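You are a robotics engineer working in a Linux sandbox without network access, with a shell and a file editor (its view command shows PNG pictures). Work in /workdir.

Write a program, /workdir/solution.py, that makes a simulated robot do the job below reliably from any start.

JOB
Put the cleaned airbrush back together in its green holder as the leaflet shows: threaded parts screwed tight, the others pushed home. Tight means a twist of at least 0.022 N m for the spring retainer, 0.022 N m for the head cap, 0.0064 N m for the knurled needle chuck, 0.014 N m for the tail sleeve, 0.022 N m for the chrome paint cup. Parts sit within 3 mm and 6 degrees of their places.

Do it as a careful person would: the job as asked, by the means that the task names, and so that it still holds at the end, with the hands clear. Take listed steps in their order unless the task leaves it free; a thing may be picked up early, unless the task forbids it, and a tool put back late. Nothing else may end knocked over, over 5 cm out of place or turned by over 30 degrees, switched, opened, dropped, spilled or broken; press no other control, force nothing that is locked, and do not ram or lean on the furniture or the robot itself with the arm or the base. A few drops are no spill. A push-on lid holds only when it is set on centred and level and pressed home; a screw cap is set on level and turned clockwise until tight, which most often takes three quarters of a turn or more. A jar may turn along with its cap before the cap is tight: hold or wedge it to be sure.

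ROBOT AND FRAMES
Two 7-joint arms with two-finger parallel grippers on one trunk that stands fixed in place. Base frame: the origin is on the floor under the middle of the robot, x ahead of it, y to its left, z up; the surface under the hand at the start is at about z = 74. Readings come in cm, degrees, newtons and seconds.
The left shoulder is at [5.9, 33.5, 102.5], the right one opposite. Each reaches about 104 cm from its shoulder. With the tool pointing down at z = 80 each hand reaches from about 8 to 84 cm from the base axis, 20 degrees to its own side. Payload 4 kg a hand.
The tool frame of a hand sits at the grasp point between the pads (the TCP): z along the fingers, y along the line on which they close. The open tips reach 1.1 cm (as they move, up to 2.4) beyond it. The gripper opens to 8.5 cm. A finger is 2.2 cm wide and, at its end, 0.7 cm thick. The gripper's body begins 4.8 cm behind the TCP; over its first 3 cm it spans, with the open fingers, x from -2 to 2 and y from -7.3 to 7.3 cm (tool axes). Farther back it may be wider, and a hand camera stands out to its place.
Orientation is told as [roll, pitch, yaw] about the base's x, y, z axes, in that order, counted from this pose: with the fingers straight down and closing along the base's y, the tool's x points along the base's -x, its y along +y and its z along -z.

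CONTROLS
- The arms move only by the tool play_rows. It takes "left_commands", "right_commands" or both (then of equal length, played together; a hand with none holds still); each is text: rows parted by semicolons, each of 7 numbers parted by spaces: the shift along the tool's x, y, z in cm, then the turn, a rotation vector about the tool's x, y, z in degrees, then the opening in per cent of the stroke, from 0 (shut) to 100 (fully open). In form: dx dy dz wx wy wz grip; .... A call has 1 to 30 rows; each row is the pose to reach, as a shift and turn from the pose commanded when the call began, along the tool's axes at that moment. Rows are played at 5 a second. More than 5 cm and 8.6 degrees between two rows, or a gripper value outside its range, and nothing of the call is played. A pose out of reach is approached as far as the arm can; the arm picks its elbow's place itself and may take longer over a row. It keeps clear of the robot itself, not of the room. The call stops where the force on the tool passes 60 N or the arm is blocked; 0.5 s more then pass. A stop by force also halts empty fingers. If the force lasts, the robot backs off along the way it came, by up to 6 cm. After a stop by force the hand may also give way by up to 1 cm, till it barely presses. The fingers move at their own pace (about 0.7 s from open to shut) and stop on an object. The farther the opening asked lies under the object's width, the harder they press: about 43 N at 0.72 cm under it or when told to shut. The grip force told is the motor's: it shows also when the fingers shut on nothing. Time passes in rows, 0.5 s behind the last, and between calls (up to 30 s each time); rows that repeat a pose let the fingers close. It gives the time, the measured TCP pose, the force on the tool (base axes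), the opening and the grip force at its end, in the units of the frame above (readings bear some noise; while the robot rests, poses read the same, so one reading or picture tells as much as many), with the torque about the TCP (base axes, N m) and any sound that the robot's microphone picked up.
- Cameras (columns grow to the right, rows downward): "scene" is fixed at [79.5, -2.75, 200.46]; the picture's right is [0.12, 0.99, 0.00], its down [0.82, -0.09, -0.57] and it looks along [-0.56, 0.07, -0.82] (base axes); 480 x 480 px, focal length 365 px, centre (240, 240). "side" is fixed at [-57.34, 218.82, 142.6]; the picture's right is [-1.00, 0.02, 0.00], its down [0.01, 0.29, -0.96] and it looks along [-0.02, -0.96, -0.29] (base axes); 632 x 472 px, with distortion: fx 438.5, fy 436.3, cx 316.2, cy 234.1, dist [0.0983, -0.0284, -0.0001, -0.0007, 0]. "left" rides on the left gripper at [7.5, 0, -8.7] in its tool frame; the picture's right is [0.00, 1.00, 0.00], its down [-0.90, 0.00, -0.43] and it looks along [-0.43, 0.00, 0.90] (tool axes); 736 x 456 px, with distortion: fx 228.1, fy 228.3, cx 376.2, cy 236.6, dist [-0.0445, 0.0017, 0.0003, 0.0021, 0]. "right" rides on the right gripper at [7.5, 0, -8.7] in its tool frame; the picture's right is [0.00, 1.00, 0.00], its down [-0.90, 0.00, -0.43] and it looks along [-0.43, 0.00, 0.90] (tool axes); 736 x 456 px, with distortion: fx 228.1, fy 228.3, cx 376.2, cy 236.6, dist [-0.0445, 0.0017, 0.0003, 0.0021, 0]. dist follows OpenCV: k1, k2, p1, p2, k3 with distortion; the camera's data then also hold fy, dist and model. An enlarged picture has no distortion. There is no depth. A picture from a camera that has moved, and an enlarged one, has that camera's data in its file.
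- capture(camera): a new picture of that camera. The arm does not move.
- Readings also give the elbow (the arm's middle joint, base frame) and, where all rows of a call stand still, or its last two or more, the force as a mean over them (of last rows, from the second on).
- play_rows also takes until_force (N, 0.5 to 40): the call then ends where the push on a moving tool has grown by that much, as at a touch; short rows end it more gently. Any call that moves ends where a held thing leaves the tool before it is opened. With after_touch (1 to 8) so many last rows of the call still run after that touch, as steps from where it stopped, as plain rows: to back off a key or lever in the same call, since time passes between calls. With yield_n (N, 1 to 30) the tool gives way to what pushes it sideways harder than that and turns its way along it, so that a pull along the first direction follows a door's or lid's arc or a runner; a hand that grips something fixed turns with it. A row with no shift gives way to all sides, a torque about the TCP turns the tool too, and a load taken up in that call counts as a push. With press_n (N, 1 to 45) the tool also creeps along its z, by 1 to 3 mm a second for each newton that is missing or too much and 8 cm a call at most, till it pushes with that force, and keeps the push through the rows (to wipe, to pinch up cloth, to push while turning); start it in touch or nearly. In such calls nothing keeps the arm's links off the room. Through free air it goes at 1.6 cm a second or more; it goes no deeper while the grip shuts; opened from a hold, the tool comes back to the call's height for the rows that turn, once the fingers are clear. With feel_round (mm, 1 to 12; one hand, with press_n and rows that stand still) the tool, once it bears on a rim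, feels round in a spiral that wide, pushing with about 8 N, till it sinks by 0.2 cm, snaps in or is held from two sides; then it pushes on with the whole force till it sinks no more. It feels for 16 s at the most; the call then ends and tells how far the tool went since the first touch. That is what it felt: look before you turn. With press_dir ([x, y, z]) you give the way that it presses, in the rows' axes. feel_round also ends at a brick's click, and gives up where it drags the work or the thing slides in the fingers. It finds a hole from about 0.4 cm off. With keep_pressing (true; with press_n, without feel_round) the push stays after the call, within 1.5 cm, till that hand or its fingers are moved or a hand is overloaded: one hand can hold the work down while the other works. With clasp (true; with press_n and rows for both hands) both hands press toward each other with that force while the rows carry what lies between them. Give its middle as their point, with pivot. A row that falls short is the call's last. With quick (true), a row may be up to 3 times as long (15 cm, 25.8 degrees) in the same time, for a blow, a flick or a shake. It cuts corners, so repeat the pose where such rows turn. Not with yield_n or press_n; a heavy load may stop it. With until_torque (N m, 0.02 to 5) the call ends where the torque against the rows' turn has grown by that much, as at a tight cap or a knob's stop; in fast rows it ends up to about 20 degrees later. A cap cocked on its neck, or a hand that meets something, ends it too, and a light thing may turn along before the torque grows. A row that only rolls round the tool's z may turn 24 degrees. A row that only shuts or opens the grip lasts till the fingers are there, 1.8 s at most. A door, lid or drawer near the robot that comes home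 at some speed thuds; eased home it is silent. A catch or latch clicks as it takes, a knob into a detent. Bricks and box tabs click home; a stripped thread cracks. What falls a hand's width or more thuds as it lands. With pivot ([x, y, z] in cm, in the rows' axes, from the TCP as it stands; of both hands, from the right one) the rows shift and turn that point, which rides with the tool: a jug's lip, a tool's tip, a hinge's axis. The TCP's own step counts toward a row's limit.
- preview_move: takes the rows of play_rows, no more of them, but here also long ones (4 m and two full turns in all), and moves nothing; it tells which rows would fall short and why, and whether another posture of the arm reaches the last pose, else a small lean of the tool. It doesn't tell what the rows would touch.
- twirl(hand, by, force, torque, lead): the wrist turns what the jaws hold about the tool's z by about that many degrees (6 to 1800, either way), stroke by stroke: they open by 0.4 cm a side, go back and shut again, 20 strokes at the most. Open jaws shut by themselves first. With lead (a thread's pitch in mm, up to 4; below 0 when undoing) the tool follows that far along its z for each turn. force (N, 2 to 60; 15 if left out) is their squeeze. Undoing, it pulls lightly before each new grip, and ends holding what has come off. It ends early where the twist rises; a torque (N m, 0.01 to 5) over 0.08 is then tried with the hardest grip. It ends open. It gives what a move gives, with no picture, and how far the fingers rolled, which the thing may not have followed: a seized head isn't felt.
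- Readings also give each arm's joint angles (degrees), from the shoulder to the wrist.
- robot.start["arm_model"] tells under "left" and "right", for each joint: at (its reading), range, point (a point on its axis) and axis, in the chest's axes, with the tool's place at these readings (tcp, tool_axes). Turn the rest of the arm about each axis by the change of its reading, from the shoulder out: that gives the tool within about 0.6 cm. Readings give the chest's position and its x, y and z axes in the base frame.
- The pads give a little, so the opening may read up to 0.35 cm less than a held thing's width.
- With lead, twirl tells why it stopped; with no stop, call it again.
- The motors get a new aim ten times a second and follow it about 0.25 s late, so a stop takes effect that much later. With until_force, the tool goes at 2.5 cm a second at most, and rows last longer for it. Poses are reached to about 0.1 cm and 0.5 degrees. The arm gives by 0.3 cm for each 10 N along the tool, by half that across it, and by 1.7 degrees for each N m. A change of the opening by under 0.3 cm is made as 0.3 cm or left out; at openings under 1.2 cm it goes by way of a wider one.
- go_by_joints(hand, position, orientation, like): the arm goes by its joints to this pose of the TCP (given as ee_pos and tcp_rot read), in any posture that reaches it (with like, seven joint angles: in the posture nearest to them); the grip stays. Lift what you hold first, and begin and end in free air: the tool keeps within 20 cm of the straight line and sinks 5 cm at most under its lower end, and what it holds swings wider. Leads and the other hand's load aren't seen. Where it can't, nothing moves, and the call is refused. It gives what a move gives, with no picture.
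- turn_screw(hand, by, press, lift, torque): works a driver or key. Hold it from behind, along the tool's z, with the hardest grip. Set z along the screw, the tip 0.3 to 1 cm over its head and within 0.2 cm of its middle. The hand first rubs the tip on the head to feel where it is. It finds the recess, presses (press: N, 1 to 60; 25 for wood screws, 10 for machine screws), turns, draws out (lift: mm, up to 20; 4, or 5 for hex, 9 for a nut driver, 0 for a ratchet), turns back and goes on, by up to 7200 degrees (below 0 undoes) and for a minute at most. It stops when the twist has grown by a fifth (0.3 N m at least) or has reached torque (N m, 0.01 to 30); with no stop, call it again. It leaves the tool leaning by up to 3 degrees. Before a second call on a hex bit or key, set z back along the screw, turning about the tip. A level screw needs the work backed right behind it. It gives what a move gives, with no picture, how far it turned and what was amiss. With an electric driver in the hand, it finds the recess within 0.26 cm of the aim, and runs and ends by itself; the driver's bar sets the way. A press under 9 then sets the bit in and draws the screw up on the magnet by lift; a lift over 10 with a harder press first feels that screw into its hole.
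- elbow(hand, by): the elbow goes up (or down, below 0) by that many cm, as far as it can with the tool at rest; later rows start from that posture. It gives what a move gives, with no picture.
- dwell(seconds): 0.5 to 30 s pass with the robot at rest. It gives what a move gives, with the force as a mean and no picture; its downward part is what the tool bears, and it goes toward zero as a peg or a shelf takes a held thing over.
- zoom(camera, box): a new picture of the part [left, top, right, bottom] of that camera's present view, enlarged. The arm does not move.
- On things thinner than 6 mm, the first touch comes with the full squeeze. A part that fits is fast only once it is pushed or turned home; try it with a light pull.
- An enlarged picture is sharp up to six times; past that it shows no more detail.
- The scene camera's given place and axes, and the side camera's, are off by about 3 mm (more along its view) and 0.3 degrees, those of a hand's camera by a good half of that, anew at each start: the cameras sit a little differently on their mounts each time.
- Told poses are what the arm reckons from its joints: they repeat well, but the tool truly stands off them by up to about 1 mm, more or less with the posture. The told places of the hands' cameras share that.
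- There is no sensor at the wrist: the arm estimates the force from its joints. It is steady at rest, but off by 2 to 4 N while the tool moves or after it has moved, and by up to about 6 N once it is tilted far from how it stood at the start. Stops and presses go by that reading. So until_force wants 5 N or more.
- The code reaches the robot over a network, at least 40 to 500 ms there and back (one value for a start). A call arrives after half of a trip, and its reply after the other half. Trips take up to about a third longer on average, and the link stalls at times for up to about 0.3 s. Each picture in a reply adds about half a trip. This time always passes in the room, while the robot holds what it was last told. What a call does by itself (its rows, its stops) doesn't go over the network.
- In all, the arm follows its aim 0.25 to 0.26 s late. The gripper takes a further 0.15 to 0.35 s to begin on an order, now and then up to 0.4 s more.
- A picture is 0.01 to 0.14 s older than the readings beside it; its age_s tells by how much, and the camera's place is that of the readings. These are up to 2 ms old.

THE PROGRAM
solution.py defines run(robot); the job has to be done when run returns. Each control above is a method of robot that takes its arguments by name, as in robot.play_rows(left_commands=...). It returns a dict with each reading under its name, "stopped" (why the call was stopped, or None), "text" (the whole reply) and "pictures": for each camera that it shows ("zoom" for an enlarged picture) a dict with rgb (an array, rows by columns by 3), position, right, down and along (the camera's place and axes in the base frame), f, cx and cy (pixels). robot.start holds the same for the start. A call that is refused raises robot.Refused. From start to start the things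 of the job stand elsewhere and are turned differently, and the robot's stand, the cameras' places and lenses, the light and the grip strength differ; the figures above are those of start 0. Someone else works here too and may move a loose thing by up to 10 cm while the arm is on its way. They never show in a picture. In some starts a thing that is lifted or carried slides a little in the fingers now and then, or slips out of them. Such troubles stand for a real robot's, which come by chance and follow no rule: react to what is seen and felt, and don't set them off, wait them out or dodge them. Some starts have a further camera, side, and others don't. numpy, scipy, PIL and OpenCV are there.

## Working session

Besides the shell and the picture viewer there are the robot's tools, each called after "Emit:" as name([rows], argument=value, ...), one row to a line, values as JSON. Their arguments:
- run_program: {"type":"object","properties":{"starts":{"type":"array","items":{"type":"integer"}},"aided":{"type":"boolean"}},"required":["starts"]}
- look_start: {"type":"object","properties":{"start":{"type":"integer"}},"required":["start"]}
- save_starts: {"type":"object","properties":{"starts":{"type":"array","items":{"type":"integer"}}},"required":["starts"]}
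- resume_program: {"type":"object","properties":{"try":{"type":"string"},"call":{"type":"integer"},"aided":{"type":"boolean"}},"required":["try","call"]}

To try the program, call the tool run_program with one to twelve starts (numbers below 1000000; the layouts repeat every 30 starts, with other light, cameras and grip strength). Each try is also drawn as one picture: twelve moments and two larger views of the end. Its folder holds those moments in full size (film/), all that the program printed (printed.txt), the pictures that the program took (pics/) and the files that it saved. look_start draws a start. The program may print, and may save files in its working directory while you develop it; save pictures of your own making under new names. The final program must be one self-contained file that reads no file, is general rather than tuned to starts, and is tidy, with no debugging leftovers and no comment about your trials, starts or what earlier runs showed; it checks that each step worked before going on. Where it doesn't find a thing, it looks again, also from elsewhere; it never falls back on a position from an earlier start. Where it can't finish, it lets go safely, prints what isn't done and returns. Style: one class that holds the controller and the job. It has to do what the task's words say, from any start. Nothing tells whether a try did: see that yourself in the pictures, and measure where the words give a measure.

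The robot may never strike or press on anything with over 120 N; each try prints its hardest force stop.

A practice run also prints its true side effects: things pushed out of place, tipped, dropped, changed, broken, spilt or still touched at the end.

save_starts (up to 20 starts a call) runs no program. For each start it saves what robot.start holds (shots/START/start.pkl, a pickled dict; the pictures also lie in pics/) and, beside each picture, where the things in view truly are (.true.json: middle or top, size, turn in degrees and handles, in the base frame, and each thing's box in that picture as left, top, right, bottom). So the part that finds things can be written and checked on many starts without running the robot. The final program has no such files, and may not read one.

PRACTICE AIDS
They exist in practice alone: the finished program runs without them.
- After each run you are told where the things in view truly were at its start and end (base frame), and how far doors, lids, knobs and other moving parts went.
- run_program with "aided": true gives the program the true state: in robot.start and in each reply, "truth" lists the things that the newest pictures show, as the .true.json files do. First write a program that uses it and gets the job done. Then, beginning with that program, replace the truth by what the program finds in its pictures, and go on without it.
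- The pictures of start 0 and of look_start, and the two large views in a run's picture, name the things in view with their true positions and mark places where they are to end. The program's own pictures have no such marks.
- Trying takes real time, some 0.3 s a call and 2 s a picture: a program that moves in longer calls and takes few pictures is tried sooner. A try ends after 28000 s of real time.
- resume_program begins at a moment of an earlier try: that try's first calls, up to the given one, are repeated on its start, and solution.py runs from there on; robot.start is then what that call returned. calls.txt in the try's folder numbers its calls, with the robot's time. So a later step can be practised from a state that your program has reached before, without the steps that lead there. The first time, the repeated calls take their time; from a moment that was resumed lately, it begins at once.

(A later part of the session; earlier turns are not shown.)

```bash
cd /workdir; wc -l src/*.py; cat src/00_head.py src/10_motion.py
```

```text
   95 src/00_head.py
   79 src/05_shapes.py
  142 src/07_things.py
  307 src/10_motion.py
  161 src/20_vision.py
  234 src/30_survey.py
  298 src/40_handling.py
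  126 src/50_holder.py
  251 src/60_parts.py
   72 src/70_job.py
 1765 total
"""Puts the airbrush back together in its holder, in the order of the leaflet.

Lengths are in cm, angles in degrees and forces in N; places are in the base
frame unless a name or comment says otherwise.
"""
import warnings

import cv2
import numpy as np
from scipy import ndimage, optimize, spatial
from scipy.spatial.transform import Rotation

X, Y, Z = np.eye(3)
HANDS = ("left", "right")
OTHER = {"left": "right", "right": "left"}
SIDE = {"left": 1, "right": -1}
TOOL_DOWN = np.diag([-1.0, 1.0, -1.0])
STROKE = 8.5
ATTEMPTS = 9
ELBOW_ROOM = 56
MAST_AT = -4
CAMERA_AT = np.array([7.5, 0.0, -8.7])
CAMERA_AXES = np.array([[0.0, 1.0, 0.0], [-0.9026, 0.0, -0.4305], [-0.4305, 0.0, 0.9026]]).T

TABLE_TOP = 74.0
BOARD_TOP = 74.9
CLEAR_HEIGHT = 93.0
UPRIGHT = np.eye(3)


class Trouble(Exception):
    """A step did not work out."""


class Missed(Trouble):
    """The fingers have shut on nothing."""


def unit(v):
    v = np.asarray(v, float)
    return v / np.linalg.norm(v)


def turn(axis, degrees):
    return Rotation.from_rotvec(unit(axis) * degrees, degrees=True).as_matrix()


def frame(z, x):
    """The axes whose z is the one given and whose x lies nearest to the one given."""
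    z = unit(z)
    x = unit(np.asarray(x, float) - z * np.dot(x, z))
    return np.stack([x, np.cross(z, x), z], axis=1)


def angle_between(a, b):
    return float(np.degrees(np.arccos(np.clip(unit(a) @ unit(b), -1, 1))))


def heading(way):
    return float(np.degrees(np.arctan2(way[1], way[0])) % 360)


def across(way, length=1.0):
    """Two ways square to this one."""
    return frame(way, X if abs(unit(way)[0]) < 0.9 else Y).T[:2] * length


def spun(rotation):
    return Rotation.from_rotvec(rotation, degrees=True).as_matrix()


def lattice(ways, counts):
    """Even steps along each of the ways, that many to either side."""
    spans = [np.linspace(-1, 1, 2 * int(count) + 1) for count in counts]
    return np.stack(np.meshgrid(*spans), axis=-1).reshape(-1, len(ways)) @ ways if spans else np.zeros((1, 3))


def joined(outer, inner):
    """A pose (a place and axes) given within another one, in the wider frame."""
    return outer[0] + outer[1] @ inner[0], outer[1] @ inner[1]


def undone(pose):
    return -pose[1].T @ pose[0], pose[1].T


def within(outer, pose):
    """A pose as it stands within another one."""
    return joined(undone(outer), pose)


def tip_reach(width):
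    """How far the finger tips stand beyond the TCP at this opening."""
    return np.sqrt(5.7 ** 2 - (width / 2 - 0.535) ** 2) - 3.28


class AirbrushJob:
    """The two arms, their cameras and the steps of the job."""

    def __init__(self, robot):
        self.robot = robot
        self.now = robot.start
        self.aim = {h: self.pose(h) for h in HANDS}
        self.opening = {h: min(STROKE, self.width(h)) for h in HANDS}
        self.mount = {h: np.zeros(6) for h in HANDS}
        self.lens = {h: robot.start["pictures"][h] for h in HANDS}
        self.arm = {h: self.arm_sizes(h) for h in HANDS}
        self.snapped = False
        self.board = None
        self.table_edge = None
        self.loose = {}
        self.refuted = []
        self.holding = {h: None for h in HANDS}
        self.steadying = None
        self.barrel = None
        self.short = {}
        self.done = []

    # ------------------------------------------------------------------ readings

    def call(self, control, **arguments):
        reply = getattr(self.robot, control)(**arguments)
        if "left_ee_pos" in reply:
            self.now = reply
        self.snapped |= any(line.startswith("heard") and ("snap" in line or "click" in line) for line in reply["text"].splitlines())
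        return reply

    def pose(self, hand):
        rotation = Rotation.from_euler("xyz", self.now[hand + "_tcp_rot"], degrees=True)
        return np.array(self.now[hand + "_ee_pos"], float), rotation.as_matrix() @ TOOL_DOWN

    def width(self, hand):
        return self.now[hand + "_width"]

    def force(self, hand):
        return np.array(self.now.get(hand + "_mean force", self.now[hand + "_wrist_force"]), float)

    def held(self, hand):
        return self.holding[hand] and self.holding[hand][0]

    def hand_with(self, name):
        return next((hand for hand in HANDS if self.held(hand) == name), None)

    def held_pose(self, hand):
        return joined(self.pose(hand), self.holding[hand][1])

    def check_hold(self, hand):
        name = self.held(hand)
        if name and self.width(hand) < 0.5 * self.holding[hand][2]:
            self.holding[hand] = None
            self.loose.pop(name, None)
            raise Trouble(f"the {name} has left the fingers")

    # ------------------------------------------------------------------ postures

    def arm_sizes(self, hand):
        model = self.robot.start["arm_model"][hand]
        points = np.array(model["point"]) + self.robot.start["chest position"]
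        tcp = np.array(model["tcp"]) + self.robot.start["chest position"]
        lengths = np.linalg.norm([points[3] - points[1], points[5] - points[3], tcp - points[5]], axis=1)
        tool = self.link_axes(hand, model["at"])[-1].T @ np.array(model["tool_axes"]).T
        return dict(shoulder=points[1], lengths=lengths, range=np.array(model["range"]), tool=np.round(tool))

    @staticmethod
    def link_axes(hand, joints):
        """The axes of the upper arm, the forearm and the hand."""
        q = np.array(joints, float) * [-SIDE[hand], 1, SIDE[hand], 1, SIDE[hand], 1, SIDE[hand]]
        upper = Rotation.from_euler("ZYZ", q[:3], degrees=True).as_matrix()
        fore = upper @ turn(Y, q[3])
        return upper, fore, fore @ Rotation.from_euler("ZYZ", q[4:], degrees=True).as_matrix()

    def arm_points(self, hand, joints):
        """Elbow, wrist and TCP, and the tool's axes."""
        arm, links = self.arm[hand], self.link_axes(hand, joints)
        steps = [axes[:, 2] * length for axes, length in zip(links, arm["lengths"])]
        return arm["shoulder"] + np.cumsum(steps, axis=0), links[-1] @ arm["tool"]

    def postures(self, hand, place, axes):
        """Joint angles that reach a pose with the elbow high and the wrist bent back, each with a cost.

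        With the wrist bent back, a level hand has its camera on top in the middle of the last joint's range.
        """
        arm, side = self.arm[hand], SIDE[hand]
        upper, fore, tool = arm["lengths"]
        line = place - axes[:, 2] * tool - arm["shoulder"]
        span = np.linalg.norm(line)
        cosine = (span ** 2 - upper ** 2 - fore ** 2) / (2 * upper * fore)
        if abs(cosine) > 0.97:
            return []
        along = (span ** 2 + upper ** 2 - fore ** 2) / (2 * span)
        high = frame(line, Z)[:, 0] * np.sqrt(upper ** 2 - along ** 2)
        middle = self.board[0][1] if self.board else 0
        found = []
        for swivel in range(-60, 61, 5):
            elbow = unit(line) * along + turn(line, swivel) @ high
            x, y, z = arm["shoulder"] + elbow
            to_mast = np.hypot(x - MAST_AT, max(0, side * y))
            if z < 100 or side * (y - middle) > ELBOW_ROOM or to_mast < 13:
                continue
            first = frame(elbow, line - elbow)
            second = first @ turn(Y, np.degrees(np.arccos(cosine)))
            wrist = self.zyz(second.T @ axes @ arm["tool"].T) * [1, -1, 1] + [180, 0, 180]
            q = np.r_[self.zyz(first), np.degrees(np.arccos(cosine)), wrist]
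            q = (q * [-side, 1, side, 1, side, 1, side] + 180) % 360 - 180
            margin = np.minimum(q - arm["range"][:, 0], arm["range"][:, 1] - q)
            if margin.min() > 1 and q[4] > 0:
                cost = (swivel / 40) ** 2 + np.sum(np.maximum(0, 1 - margin / 35) ** 2) * 4 + max(0, 1 + q[5] / 25) * 2
                found.append((cost + max(0, 20 - to_mast) / 3, q))
        return found

    @staticmethod
    def zyz(m):
        return np.degrees([np.arctan2(m[1, 2], m[0, 2]), np.arccos(np.clip(m[2, 2], -1, 1)), np.arctan2(m[2, 1], -m[2, 0])])

    def joints(self, hand):
        return np.array(self.now[hand + "_joint angles"], float)

    def best_posture(self, hand, place, axes, roll=0):
        """The cheapest posture, with room to roll the tool that far either way."""
        options = [(cost + np.abs(q - self.joints(hand)).max() / 300, tuple(q))
                   for cost, q in self.postures(hand, place, axes) if abs(q[6]) + roll < 172]
        return min(options) if options else (np.inf, None)

    # -------------------------------------------------------------------- moving

    def play(self, hand, poses, opening=None, **options):
        """Plays poses given in the base frame. Tells whether a touch or twist ended them."""
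        if opening is not None:
            self.opening[hand] = float(np.clip(opening, 0, STROKE))
        for first in range(0, len(poses), 30):
            (place, axes), batch = self.aim[hand], poses[first:first + 30]
            rows = [[*(axes.T @ (p - place)), *Rotation.from_matrix(axes.T @ r).as_rotvec(degrees=True),
                     self.opening[hand] / STROKE * 100] for p, r in batch]
            text = ";".join(" ".join(f"{value:.4f}" for value in row) for row in rows)
            reply = self.call("play_rows", **{hand + "_commands": text}, **options)
            short = f"{hand} hand out of reach" in reply["text"]
            if short or reply["stopped"] or "press_n" in options:
                self.aim[hand] = self.pose(hand)
            else:
                self.aim[hand] = batch[-1]
            self.check_hold(hand)
            if short:
                raise Trouble(f"the {hand} hand can't reach its aim")
            if reply["stopped"]:
                if "as was asked" not in reply["stopped"]:
                    raise Trouble(reply["stopped"])
                return True
        return False

    def move(self, hand, place=None, axes=None, opening=None, step=3.0, swing=8.0, rest=0, **options):
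        """A straight move with at most step and swing a row, then rows at rest. Faster turns would walk the elbow outward."""
        start, start_axes = self.aim[hand]
        place = start if place is None else np.array(place, float)
        axes = start_axes if axes is None else axes
        rotation = Rotation.from_matrix(start_axes.T @ axes).as_rotvec(degrees=True)
        count = int(np.ceil(max(np.linalg.norm(place - start) / step, np.linalg.norm(rotation) / swing, 1e-6)))
        shares = list(np.arange(1, count + 1) / count) + [1.0] * rest
        poses = [(start + (place - start) * s, start_axes @ Rotation.from_rotvec(rotation * s, degrees=True).as_matrix())
                 for s in shares]
        return self.play(hand, poses, opening, **options)

    def settle(self, hand, place, axes=None, within=0.05, step=1.0):
        """Goes to a pose in free air and trims the aim till the readings agree with it."""
        place = np.array(place, float)
        axes = self.aim[hand][1] if axes is None else axes
        self.move(hand, place, axes, step=step, rest=2)
        for _ in range(5):
            at, at_axes = self.pose(hand)
            slant = Rotation.from_matrix(axes @ at_axes.T)
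            if np.linalg.norm(place - at) <= within and np.degrees(slant.magnitude()) < 0.35:
                break
            aim, aim_axes = self.aim[hand]
            self.move(hand, aim + 0.7 * (place - at), Rotation.from_rotvec(slant.as_rotvec() * 0.7).as_matrix() @ aim_axes, rest=2)

    def hop(self, hand, posture, pose=None):
        """One move by the joints into a posture. Tells whether the robot found a way."""
        points, axes = self.arm_points(hand, posture)
        place, axes = pose or (points[2], axes)
        with warnings.catch_warnings():
            warnings.simplefilter("ignore")
            angles = Rotation.from_matrix(axes @ TOOL_DOWN).as_euler("xyz", degrees=True)
        try:
            reply = self.call("go_by_joints", hand=hand, position=place.tolist(), orientation=angles.tolist(),
                              like=[float(q) for q in posture])
        except self.robot.Refused:
            return False
        self.aim[hand] = self.pose(hand) if reply["stopped"] else (place, axes)
        self.check_hold(hand)
        if reply["stopped"]:
            raise Trouble(reply["stopped"])
        return True

    def travel(self, hand, place, axes, roll=0, splits=2):
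        """Goes through free air by the joints, by way of the middle where the tool would sag or stray."""
        place = np.array(place, float)
        posture = self.best_posture(hand, place, axes, roll)[1]
        if posture is None:
            raise Trouble(f"no posture of the {hand} arm reaches {np.round(place)}")
        (start, start_axes), here = self.pose(hand), self.joints(hand)
        shares = np.linspace(0, 1, 9)[:, None]
        path = np.array([self.arm_points(hand, q)[0][2] for q in here + (posture - here) * shares])
        stray = path - start - (place - start) * shares
        halfway = (start + place) / 2, self.arm_points(hand, (here + posture) / 2)[1]
        splits *= self.best_posture(hand, *halfway)[1] is not None
        if not splits or (np.linalg.norm(stray, axis=1).max() < 12 and stray[:, 2].min() > -3):
            if self.hop(hand, posture, (place, axes)):
                return
        if splits:
            self.travel(hand, *halfway, splits=splits - 1)
            self.travel(hand, place, axes, roll, splits - 1)
        else:
            self.move(hand, place, axes)

    def bend_wrists_back(self):
        """Parts the hands, straightens each wrist high above the table and bends it the other way."""
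        places = {hand: np.array([36.0, 26.0 * SIDE[hand], 104.0]) for hand in HANDS}
        backs = {hand: np.array(self.best_posture(hand, places[hand], TOOL_DOWN)[1]) for hand in HANDS}
        ahead = {}
        for hand in sorted(HANDS, key=lambda hand: -SIDE[hand] * self.pose(hand)[0][1]):
            if self.joints(hand)[5] > 0:
                ahead[hand] = backs[hand] * [1, 1, 1, 1, 1, -1, 1] - [0, 0, 0, 0, 180, 0, 180]
                ahead[hand][6] = np.clip((ahead[hand][6] + 180) % 360 - 180, -165, 165)
                self.hop(hand, ahead[hand])
        for hand in HANDS:
            if hand in ahead:
                self.hop(hand, np.r_[ahead[hand][:5], 25, ahead[hand][6]])
                self.hop(hand, np.r_[backs[hand][:5], -25, backs[hand][6]])
            if not self.hop(hand, backs[hand], (places[hand], TOOL_DOWN)):
                raise Trouble(f"the {hand} wrist can't be bent back")

    def clear_height(self, hand, axes):
        """The TCP's height for travelling: the higher, the more the tool points down."""
        return CLEAR_HEIGHT - axes[2, 2] * (7 if self.held(hand) == "needle" else 1)

    def in_reach(self, hand, place, axes):
        """This place, or one a little further out where the arm can't fold far enough."""
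        options = [place + ahead * X for ahead in range(8)]
        return next((option for option in options if self.best_posture(hand, option - 0.5 * X, axes)[1]), place)

    def over(self, hand, place, axes):
        return self.in_reach(hand, np.r_[place[:2], max(place[2], self.clear_height(hand, axes))], axes)

    def rise(self, hand):
        place, axes = self.aim[hand]
        if place[2] < self.clear_height(hand, axes) - 0.5:
            self.move(hand, self.over(hand, place, axes), step=2.0)

    def reach(self, hand, place, axes, roll=0):
        """Goes up, over everything, and down to a pose."""
        self.rise(hand)
        above = self.over(hand, place, axes)
        self.travel(hand, above, axes, roll)
        if np.any(above != place):
            self.move(hand, place, axes, step=2.0)

    def shift(self, hand, by, **options):
        return self.move(hand, self.aim[hand][0] + by, **options)

    def set_opening(self, hand, opening):
        self.move(hand, opening=opening)

    # ------------------------------------------------------------------- cameras

    def mounted(self, hand, place, axes, mount=None):
        """A hand camera's told place and axes, corrected for how it sits on its mount."""
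        mount = self.mount[hand] if mount is None else mount
        return place + axes @ mount[:3], axes @ Rotation.from_rotvec(mount[3:], degrees=True).as_matrix()

    def as_view(self, hand, picture):
        told = np.array(picture["position"], float), frame(picture["along"], picture["right"])
        place, axes = self.mounted(hand, *told)
        hiding = [piece for h in HANDS for piece in placed(fingers(self.width(h)), *self.pose(h))]
        return dict(rgb=picture["rgb"], place=place, axes=axes, told=told, dist=picture.get("dist"),
                    hand=hand, hiding=hiding, tools={h: self.pose(h) for h in HANDS}, edges={},
                    focal=np.array([picture["f"], picture.get("fy", picture["f"])]),
                    centre=np.array([picture["cx"], picture["cy"]]))

    @staticmethod
    def project(view, points):
        local = (np.asarray(points, float) - view["place"]) @ view["axes"]
        flat = local[..., :2] / np.maximum(local[..., 2:], 1e-3)
        if view["dist"] is not None:
            k1, k2, p1, p2, k3 = view["dist"]
            x, y = flat[..., 0], flat[..., 1]
            r2 = x * x + y * y
            radial = 1 + r2 * (k1 + r2 * (k2 + r2 * k3))
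            flat = np.stack([x * radial + 2 * p1 * x * y + p2 * (r2 + 2 * x * x),
                             y * radial + p1 * (r2 + 2 * y * y) + 2 * p2 * x * y], axis=-1)
        return flat * view["focal"] + view["centre"]

    def look(self, hand, point=None, times=6.0):
        """A picture of a hand's camera: the whole, or enlarged around a point."""
        if point is None:
            return self.as_view(hand, self.call("capture", camera=hand)["pictures"][hand])
        place, axes = self.pose(hand)
        lens = dict(self.lens[hand], position=place + axes @ CAMERA_AT,
                    right=axes @ CAMERA_AXES[:, 0], along=axes @ CAMERA_AXES[:, 2])
        size = np.array(lens["rgb"].shape[1::-1])
        half = size / times / 2
        middle = np.clip(self.project(self.as_view(hand, lens), point), half, size - half)
        box = [int(round(value)) for value in (*(middle - half), *(middle + half))]
        return self.as_view(hand, self.call("zoom", camera=hand, box=box)["pictures"]["zoom"])
```

```bash
cd /workdir; cat src/50_holder.py src/60_parts.py src/70_job.py
```

```text
    # ------------------------------------------------------ the holder and barrel

    def clear_the_way(self):
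        """Sets the cup and its lid aside if they lie where the holder or the hands have to go."""
        for name in ("cup", "lid"):
            if name not in self.loose:
                continue
            at, axes = self.loose[name]
            u, v, _ = self.board_place(at + axes[:, 2] * length_of(name) / 2)
            to_stands = min(np.hypot(u - place[0], v - place[1]) for place, *_ in STANDS.values())
            if u < -3.0 or abs(v) < 10 or to_stands < 4.5:
                self.put_elsewhere(name, PARKING)

    def move_holder(self, spot, front):
        """Carries the holder by its socket to a spot of the board, till it stands there with its front that way."""
        def degrees(axes):
            return (heading(front) - heading(axes[:, 1]) + 180) % 360 - 180

        def grips():
            at, axes = self.loose["holder"]
            return [(at + axes @ [0, 0.3, 6.2], frame(-Z, sign * axes[:, 1]), 2.0) for sign in (1, -1)]

        at, axes = self.loose["holder"]
        if np.linalg.norm(at - self.on_board(*spot)) > 1.8 or abs(degrees(axes)) > 3:
            self.carry("holder", grips, [spot], degrees)

    def grips_on_barrel(self, leans):
        """Grips on the ends of the lying barrel, with the hand leaning over its top."""
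        at, axes = self.loose["barrel"]
        grips = []
        for lean in np.radians(leans):
            z = -np.cos(lean) * Z - np.sin(lean) * axes[:, 2]
            x = frame(z, -axes[:, 2])[:, 0]
            tip = at + 0.8 * axes[:, 1] + 0.4 * z + x * 1.2 * np.sin(lean)
            grips += [(tip - z * tip_reach(7.6), frame(z, sign * x), 7.6) for sign in (1, -1)]
        return grips

    def barrel_seat(self, above=0.0):
        return joined(self.loose["holder"], ((BARREL_HEIGHT + above) * Z, UPRIGHT))

    def take_barrel(self):
        """Turns the holder to suit the nearer hand, which then takes the lying barrel by its ends."""
        at, axes = self.loose["barrel"]
        hand = "left" if at[1] > 0 else "right"
        loading, other = LOADING_PLACES[::-1 if np.linalg.norm(at - self.on_board(*LOADING_PLACES[0])) < 9.5 else 1]
        self.move_holder(loading, -X * SIDE[hand] * np.sign(axes[2, 0]))

        def grips():
            return self.grips_on_barrel([40, 35, 30, 25])

        def then(hand, place, axes):
            end = joined(self.barrel_seat(), within(self.loose["barrel"], (place, axes)))
            room = self.room(self.obstacles(hand, "barrel"), *end, 7.6)
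            return self.best_posture(hand, *end)[0] + 20 * (1 + end[1][2, 2]) + (np.inf if room < 0.2 else 0)

        grip = self.best_grip([hand], "barrel", grips(), then)[1]
        if not grip:
            self.carry("barrel", lambda: self.grips_on_barrel([0]), [other], lambda axes: -heading(axes[:, 2]))
            raise Trouble("the barrel had to be turned first")
        self.step_aside(OTHER[hand], 24)
        self.grasp(hand, "barrel", grip, grips)
        self.lift(hand, 2.0)
        return hand

    def seat_barrel(self):
        """Turns the barrel's stem down and lowers it into the holder's socket."""
        hand = self.hand_with("barrel") or self.take_barrel()

        def tool(above):
            return joined(self.barrel_seat(above), undone(self.holding[hand][1]))

        def views():
            at = self.barrel_seat()[0]
            return [self.look(hand, at + Z, 2.5), self.look(OTHER[hand], at, 5)]

        self.step_aside(OTHER[hand], 24)
        self.reach(hand, *tool(7))
        self.move(hand, *tool(4), step=0.8, rest=2)
        seen, carried = views(), placed(BARREL, *self.held_pose(hand), False)
        self.locate("holder", self.among(seen, self.barrel_seat()[0], carried))
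        holder = placed(HOLDER, *self.loose["holder"])
        seen = [self.agreeing(view, holder, carried) for view in seen]
        self.measure_held(hand, self.among(seen, self.barrel_seat()[0], holder), [0.9 * X, 0.9 * Z], [20 * Y])
        self.settle(hand, *tool(2.2), step=0.5)
        self.shift(hand, -0.2 * Z, step=0.1, rest=1)
        self.shift(hand, -2.3 * Z, step=0.1, until_force=6)
        if self.held_pose(hand)[0][2] > self.barrel_seat(0.6)[0][2]:
            raise Trouble("the barrel doesn't go into the holder")
        self.let_go(hand, 4)
        at, axes = self.barrel_seat()
        seen = [self.agreeing(view, holder, placed(BARREL, at, axes, False)) for view in views()]
        found, found_axes, score = self.fit(self.among(seen, at, holder), BARREL, at, axes, 0.5 * axes.T, 6 * axes.T[:2])
        if score < 0.7 * CLEAR["barrel"] or found[2] > at[2] + 0.35:
            raise Trouble("the barrel doesn't sit in the holder")
        self.barrel = found, found_axes

    def steady_barrel(self, hand):
        """Holds the barrel from above, with the camera looking at the end where the other hand works."""
        if self.steadying == hand:
            return

        def grips():
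            at, axes = self.loose["holder"]
            return [(at + axes @ [0, 0.5, BARREL_HEIGHT + 1.85], frame(-Z, -SIDE[hand] * axes[:, 1]), 1.3)]

        self.squeeze(hand, "barrel", self.close_in(hand, "holder", grips()[0], grips))
        self.steadying = hand
        axes = self.pose(hand)[1]
        self.barrel = self.barrel_seat()[0], frame(Z, np.cross(-SIDE[hand] * axes[:, 0], Z))

    def release_barrel(self, hand):
        if self.steadying == hand:
            self.steadying = None
            self.let_go(hand, 5)

    def watch(self, hand, name):
        """Brings a hand's camera to where it sees an upright seat from the side."""
        self.release_barrel(hand)
        at, axes = self.loose["holder"]
        way = SIDE[hand] * axes[:, 1]
        place, tool = at + axes @ SEATS[name][0] * [1, 1, 0] + 10.5 * way + 10.3 * Z, frame(-way, Z)
        self.reach(hand, self.in_reach(hand, place + 4 * way, tool), tool)
        self.locate("holder", [self.look(hand, at + 5 * Z, 4)])
        self.barrel = self.barrel_seat()
        self.move(hand, self.in_reach(hand, place, tool), step=2.0, rest=1)

    # ------------------------------------------------------------ fitting a part

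    def agreeing(self, view, model, hiding=()):
        """The view, shifted so that it shows a model just where that is taken to be."""
        middle = view["near"][0] if "near" in view else np.mean([piece["at"] for piece in model], axis=0)
        seen = dict(view, hiding=view["hiding"] + list(hiding))
        at, _, score = self.fit([seen], placed(model, -middle), middle, UPRIGHT, across(middle - view["place"], 0.55))
        if score < 0.25:
            raise Trouble("a camera doesn't show the airbrush clearly")
        return dict(view, place=view["place"] + middle - at)

    def measure_held(self, hand, views, shifts, turns):
        """Renews how a thing sits in the fingers."""
        name, pose, width = self.holding[hand]
        local = []
        for view in views:
            back = undone(view["tools"][hand])
            place, axes = joined(back, (view["place"], view["axes"]))
            local.append({key: value for key, value in view.items() if key != "near"}
                         | dict(place=place, axes=axes, hiding=placed(view["hiding"], *back)))
        fits = [self.fit(local, MODELS[name], *pose, share * np.array(shifts), share * np.array(turns)) for share in (0.25, 1)]
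        at, axes, score = max(fits, key=lambda found: found[2])
        if name in PARTS and np.radians(angle_between(axes[:, 2], -Z)) * length_of(name) < 0.08:
            at, axes, _ = self.fit(local, MODELS[name], at, frame(-Z, X), np.eye(3) * 0.15)
        if score < 0.7 * CLEAR[name]:
            raise Trouble(f"the {name} doesn't show in the fingers")
        self.holding[hand] = name, (at, axes), width

    def seat_pose(self, name, short=0.0):
        return joined(self.barrel, self.seat(name, short))

    def working_axes(self, hand, name):
        out = self.seat_pose(name)[1][:, 2]
        return frame(-out, Z if out[2] < 0.5 else turn(Z, 15 * SIDE[hand]) @ self.barrel[1][:, 1] * SIDE[hand])

    def tool_for(self, hand, name, short, roll=0.0):
        """The pose of the tool that holds a part in line with its seat, that far short of it, and the wrist off the table."""
        at, axes = self.holding[hand][1]
        lead = np.maximum(-axes[:, 2], [-0.05 if SEATS[name][1][1] else -1, -1, -1])
        tool = self.working_axes(hand, name) @ turn(Z, roll) @ frame(lead, X).T
        return self.seat_pose(name, short)[0] - tool @ at, tool

    def held_short(self, hand, name):
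        at, axes = self.seat_pose(name)
        return (self.held_pose(hand)[0] - at) @ axes[:, 2]

    def approach_seat(self, hand, place, axes):
        back = -axes[:, 2]
        level = back[2] < 0.5
        self.reach(hand, place + (3 * back + 2 * Z) * level, axes, 45)
        self.move(hand, place, step=1.2)

    def sight(self, hand, name, poses, point):
        """Looks at a part at a point by its seat, from these poses of its hand and with the other hand's camera.

        The first camera renews the barrel's place, and the other one is brought to agree. Gives the views of both.
        """
        other, own, watched, parts = OTHER[hand], [], [], []
        mouth = self.seat(name, SEATS[name][2])[0]
        mark = self.barrel[0] + self.barrel[1] @ np.maximum(mouth, TUBE_END)

        def view(camera, at):
            picture = self.look(camera, at, 4.5 if camera == self.steadying else 6)
            return self.among([picture], mark, placed(HOLDER, *self.loose["holder"]))[0]

        for pose in poses:
            self.move(hand, *pose, rest=2)
            parts.append(placed(PARTS[name], *(self.held_pose(hand) if self.held(hand) else self.seat_pose(name, self.short[name])), False))
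            own.append(view(hand, (point + mark) / 2))
            watched.append(view(other, point))
        rest = self.airbrush(without=name)
        at, axes, score = self.fit([dict(seen, near=(mark, 3.6), hiding=seen["hiding"] + part) for seen, part in zip(own, parts)],
                                   rest, *self.barrel, np.eye(3) * 0.5)
        if score < 0.25:
            raise Trouble(f"the seat of the {name} doesn't show")
        self.barrel, rest = (at, axes), placed(rest, at, axes)
        inward = 0.8 * self.seat_pose(name)[1][:, 2]
        place = self.agreeing(dict(view(other, mark - inward), near=(mark, 3.6)), rest, parts[-1])["place"]
        return self.among(own, mark, rest), self.among([dict(seen, place=place) for seen in watched], mark, rest)

    def line_up(self, hand, name):
        """Holds a part before its seat and measures both."""
        short = SEATS[name][2] + (1.3 if name == "needle" else 2.0)
        self.approach_seat(hand, *self.tool_for(hand, name, short))
        poses = [self.tool_for(hand, name, short, roll) for roll in (-38, 38)]
        own, watched = self.sight(hand, name, poses, self.seat_pose(name, short + (2.0 if name == "needle" else -0.3))[0])
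        self.measure_held(hand, own[:1] + watched, [0.7 * X, 0.15 * Y, 0.8 * Z], [min(14, 60 / length_of(name)) * Y])

    def creep(self, hand, name, goal, limit, free):
        """Moves a part in, step by step, till it is only that short or pushes that hard. Gives its push."""
        out = self.seat_pose(name)[1][:, 2]
        push = (self.force(hand) - free) @ out
        sliding = True
        while push < limit and (ahead := self.held_short(hand, name) - goal) > 0.04:
            if sliding and push < 2 and 0.5 < ahead < SEATS[name][2] - goal - 0.3:
                sliding = not self.shift(hand, -out * (ahead - 0.15), step=0.08, until_force=5)
            self.shift(hand, -out * min(0.25 if sliding else 0.15, ahead + 0.03, 0.06 + (limit - push) * 0.035), step=0.1, rest=2)
            push = (self.force(hand) - free) @ out
            if "leant on" in self.now["text"]:
                raise Trouble(f"the {hand} arm touches something")
        return push

    def nearest_in_this_grip(self, hand, name):
        """How short of its seat a part stands when the finger tips reach the barrel."""
        return GRIPS[name][0] - 0.12 - (self.holding[hand][1][0][2] - tip_reach(self.width(hand)))

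    def wring(self, hand):
        place, axes = self.aim[hand]
        self.play(hand, [(place, axes @ turn(Z, roll)) for roll in (8, 8, 0, -8, -8, 0) * 3 + (0, 0)])

    def slide_in(self, hand, name, goal, free):
        """Moves a part in with a light push, wringing it where it drags. Tells whether it gets as far as the goal."""
        shorts = []
        while self.creep(hand, name, goal, 7.5 if shorts else 5, free) >= 5 and self.held_short(hand, name) > goal + 0.06:
            shorts.append(self.held_short(hand, name))
            if len(shorts) > 3 and shorts[-3] - shorts[-1] < 0.06:
                return False
            self.wring(hand)
        return True

    def enter(self, hand, name):
        """Brings a part to the mouth of its seat and works it in. Gives the force that the hand reads in free air."""
        self.settle(hand, *self.tool_for(hand, name, SEATS[name][2] + 0.55), within=0.035, step=0.5)
        self.shift(hand, -0.25 * self.seat_pose(name)[1][:, 2], step=0.1, rest=3)
        free = self.force(hand)
        self.work_in(hand, name, free)
        return free

    def work_in(self, hand, name, free):
        """Slides a part in most of the way; where it catches on a rim, tries a little to each side."""
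        goal = max(0.3, self.nearest_in_this_grip(hand, name) + 0.2)
        out, line = self.seat_pose(name)[1][:, 2], self.aim[hand][0]
        sides = across(out)
        tries = [(radius * np.array([np.cos(t), np.sin(t)])) @ sides for radius, count in ((0.09, 6), (0.18, 10))
                 for t in np.arange(count) * 2 * np.pi / count]
        for offset in tries:
            if self.slide_in(hand, name, goal, free) or self.held_short(hand, name) < goal + 0.12:
                self.short[name] = self.held_short(hand, name)
                return
            place = self.aim[hand][0] + 0.65 * out
            self.move(hand, place, step=0.2)
            self.move(hand, line + out * ((place - line) @ out) + offset, rest=2)
        self.move(hand, *self.tool_for(hand, name, SEATS[name][2] + 1.5), step=0.3)
        self.short.pop(name, None)
        raise Trouble(f"the {name} doesn't go in")

    def push_home(self, hand, name, free, hardest):
        """Pushes a part till it snaps in, wringing it a little as the push grows. The barrel yields to the push."""
        nearest = self.nearest_in_this_grip(hand, name)
        if nearest > 0.25:
            self.creep(hand, name, nearest + 0.2, 12, free)
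        elif name == "spring":
            self.creep(hand, name, 0.0, 4, free)
        else:
            for limit in range(9, hardest + 1, 3):
                push = self.creep(hand, name, -0.1 - 0.02 * limit, limit, free)
                if not self.snapped:
                    self.wring(hand)
                if self.snapped:
                    break
            self.shift(hand, -self.aim[hand][1][:, 2] * 0.03 * push, rest=1)

    def screw_tight(self, hand, name, free):
        """Turns a part in strokes of the fingers till its twist has twice risen to what it needs."""
        self.creep(hand, name, 0.0, 4, free)
        axes, stops = self.working_axes(hand, name), 0
        self.holding[hand] = None
        self.move(hand, self.pose(hand)[0], opening=self.width(hand) + 0.8)
        for _ in range(28):
            self.move(hand, axes=axes @ turn(Z, -40))
            text = self.call("twirl", hand=hand, by=80, force=12, torque=TWISTS[name], lead=0.7)["text"]
            self.aim[hand], self.opening[hand] = self.pose(hand), self.width(hand)
            stops = stops + 1 if "twist at the wrist rose" in text else 0
            if stops == 2:
                break
        self.move(hand, axes=axes)
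        return stops == 2

    def behind(self, hand, name, roll=0.0):
        """The pose of the tool with its tips a little behind a part that is on the barrel."""
        return self.seat_pose(name, self.short[name] + length_of(name) + 3.6)[0], self.working_axes(hand, name) @ turn(Z, roll)

    def measure_short(self, hand, name):
        """Measures how far a part stands short of its seat; it counts as lost if it isn't there."""
        self.short[name] = max(self.short[name], 0.2)
        point = self.seat_pose(name, self.short[name] + max(length_of(name) - 1.5, min(length_of(name), 1.0)))[0]
        own, watched = self.sight(hand, name, [self.behind(hand, name, roll) for roll in (-30, 30)], point)
        at, axes = self.seat_pose(name, self.short[name] + 0.2)
        views = [dict(view, near=(point, 3.0)) for view in own[:1] + watched[:1]]
        found, _, score = self.fit(views, PARTS[name], at, axes, [0.55 * axes[:, 2], *across(axes[:, 2], 0.1)])
        short = (found - self.seat_pose(name)[0]) @ axes[:, 2]
        if score < (0.52 if name == "nozzle" else 0.27):
            del self.short[name]
            raise Trouble(f"the {name} isn't on the barrel")
        self.short[name] = max(-0.1, short)

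    def grip_again(self, hand, name):
        """Takes a part that is on the barrel by its usual grip."""
        at, axes = self.seat_pose(name, self.short[name])
        width = girth(name, GRIPS[name][0] + 0.15, 20)
        place, tool = at + axes[:, 2] * (GRIPS[name][0] + tip_reach(width)), self.working_axes(hand, name)
        self.set_opening(hand, self.opening_for(width))
        self.settle(hand, place, tool, step=0.5)
        free = self.force(hand)
        try:
            self.squeeze(hand, name, width)
        except Missed:
            del self.short[name]
            raise
        self.holding[hand] = name, within(self.pose(hand), (at, axes)), self.width(hand)
        return free

    def fit_part(self, name):
        out = SEATS[name][1]
        hands = HANDS if out[2] else ["left" if out[1] > 0 else "right"]
        hand = hands[-1] if name in self.short else self.take(name, hands)
        self.rise(hand)
        if np.linalg.norm((self.aim[hand][0] - self.barrel_seat()[0])[:2]) < 22 and self.steadying != OTHER[hand]:
            self.step_aside(hand, 34 if hand == "left" else 10)
        if out[2]:
            self.watch(OTHER[hand], name)
        else:
            self.steady_barrel(OTHER[hand])
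        if name in self.short:
            self.approach_seat(hand, *self.behind(hand, name))
            if self.short[name] < 1.5:
                self.measure_short(hand, name)
        else:
            self.line_up(hand, name)
            self.snapped = False
            free = self.enter(hand, name)
        for hardest in (18, 24, 30, 36, 45):
            if not self.held(hand):
                free = self.grip_again(hand, name)
                if self.short[name] > 1.0:
                    self.work_in(hand, name, free)
            if name in TWISTS:
                tight = self.screw_tight(hand, name, free)
            else:
                self.push_home(hand, name, free, hardest)
            self.short[name] = max(0.0, self.held_short(hand, name)) if self.held(hand) else 0.0
            self.let_go(hand, (self.aim[hand][0] - self.behind(hand, name)[0]) @ self.aim[hand][1][:, 2])
            if self.short[name] < 1.5:
                self.measure_short(hand, name)
            fast = tight if name in TWISTS else self.snapped or name == "spring"
            if fast and self.short[name] < (0.75 if name in ("spring", "needle") else 0.45):
                self.short[name] = 0.0
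                self.move(hand, self.aim[hand][0] - 3 * self.aim[hand][1][:, 2], self.working_axes(hand, name), step=1.5)
                return
        raise Trouble(f"the {name} doesn't go home")

    # ------------------------------------------------------------------- the job

    def get_ready(self):
        self.bend_wrists_back()
        self.find_board()
        self.calibrate_cameras()

    def set_up(self):
        """Finds what is missing, puts the barrel into the holder and brings that to where the hands work."""
        missing = [name for name in MODELS if name not in self.loose and name not in self.short and not self.hand_with(name)
                   and not (name == "barrel" and self.barrel)]
        if missing:
            self.find(*missing)
        self.clear_the_way()
        if not self.barrel:
            self.seat_barrel()
        if "tail" not in self.done and "cup" not in self.short:
            self.move_holder(WORK_PLACE, turn(Z, WORK_SKEW) @ self.board[1][:, 1])

    def back_off(self, hand, keep):
        """Draws a hand back from its work. It keeps what it carries if that is asked and it is still there."""
        name = self.held(hand)
        self.loose.pop(name, None)
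        if name == "holder":
            self.loose[name] = self.held_pose(hand)
        if name in self.short or name == "holder" or (not name and self.opening[hand] == 0):
            self.let_go(hand, 0)
        place, axes = self.aim[hand]
        if place[2] < self.clear_height(hand, axes) - 1:
            self.shift(hand, 5 * (Z if name == "barrel" else -axes[:, 2]), step=0.5)
        self.rise(hand)
        if self.held(hand) and not keep:
            spots = self.free_spots(name, LOADING_PLACES if name == "barrel" else SPARE_PLACES)
            self.step_aside(OTHER[hand])
            self.reach(hand, self.on_board(*(spots + SPARE_PLACES)[0], 19), TOOL_DOWN)
            self.put_down(hand, (spots + SPARE_PLACES)[0])
            del self.loose[name]

    def recover(self, keep):
        for hand in sorted(HANDS, key=lambda hand: hand == self.steadying):
            try:
                self.release_barrel(hand)
                self.back_off(hand, keep)
            except Trouble as trouble:
                print(f"While backing off: {trouble}.")

    def attempt(self, *steps):
        """Takes these steps; after a trouble it backs off and begins them again, every third time with empty hands."""
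        for count in range(1, ATTEMPTS + 1):
            try:
                for step in steps:
                    step()
                return
            except Trouble as trouble:
                print(f"Trouble: {trouble}.")
                self.recover(keep=count % 3 > 0 and count < ATTEMPTS)
        raise Trouble("no attempts are left")

    def work(self):
        try:
            if not self.board:
                self.attempt(self.get_ready)
            for name in SEATS:
                if name not in self.done:
                    self.attempt(self.set_up, lambda: self.fit_part(name))
                    self.done.append(name)
            print("The airbrush is together in its holder.")
        except Trouble:
            left = ["barrel"] * (not self.barrel) + [name for name in SEATS if name not in self.done]
            print(f"Not fitted: {', '.join(left)}.")
        self.recover(keep=False)
```

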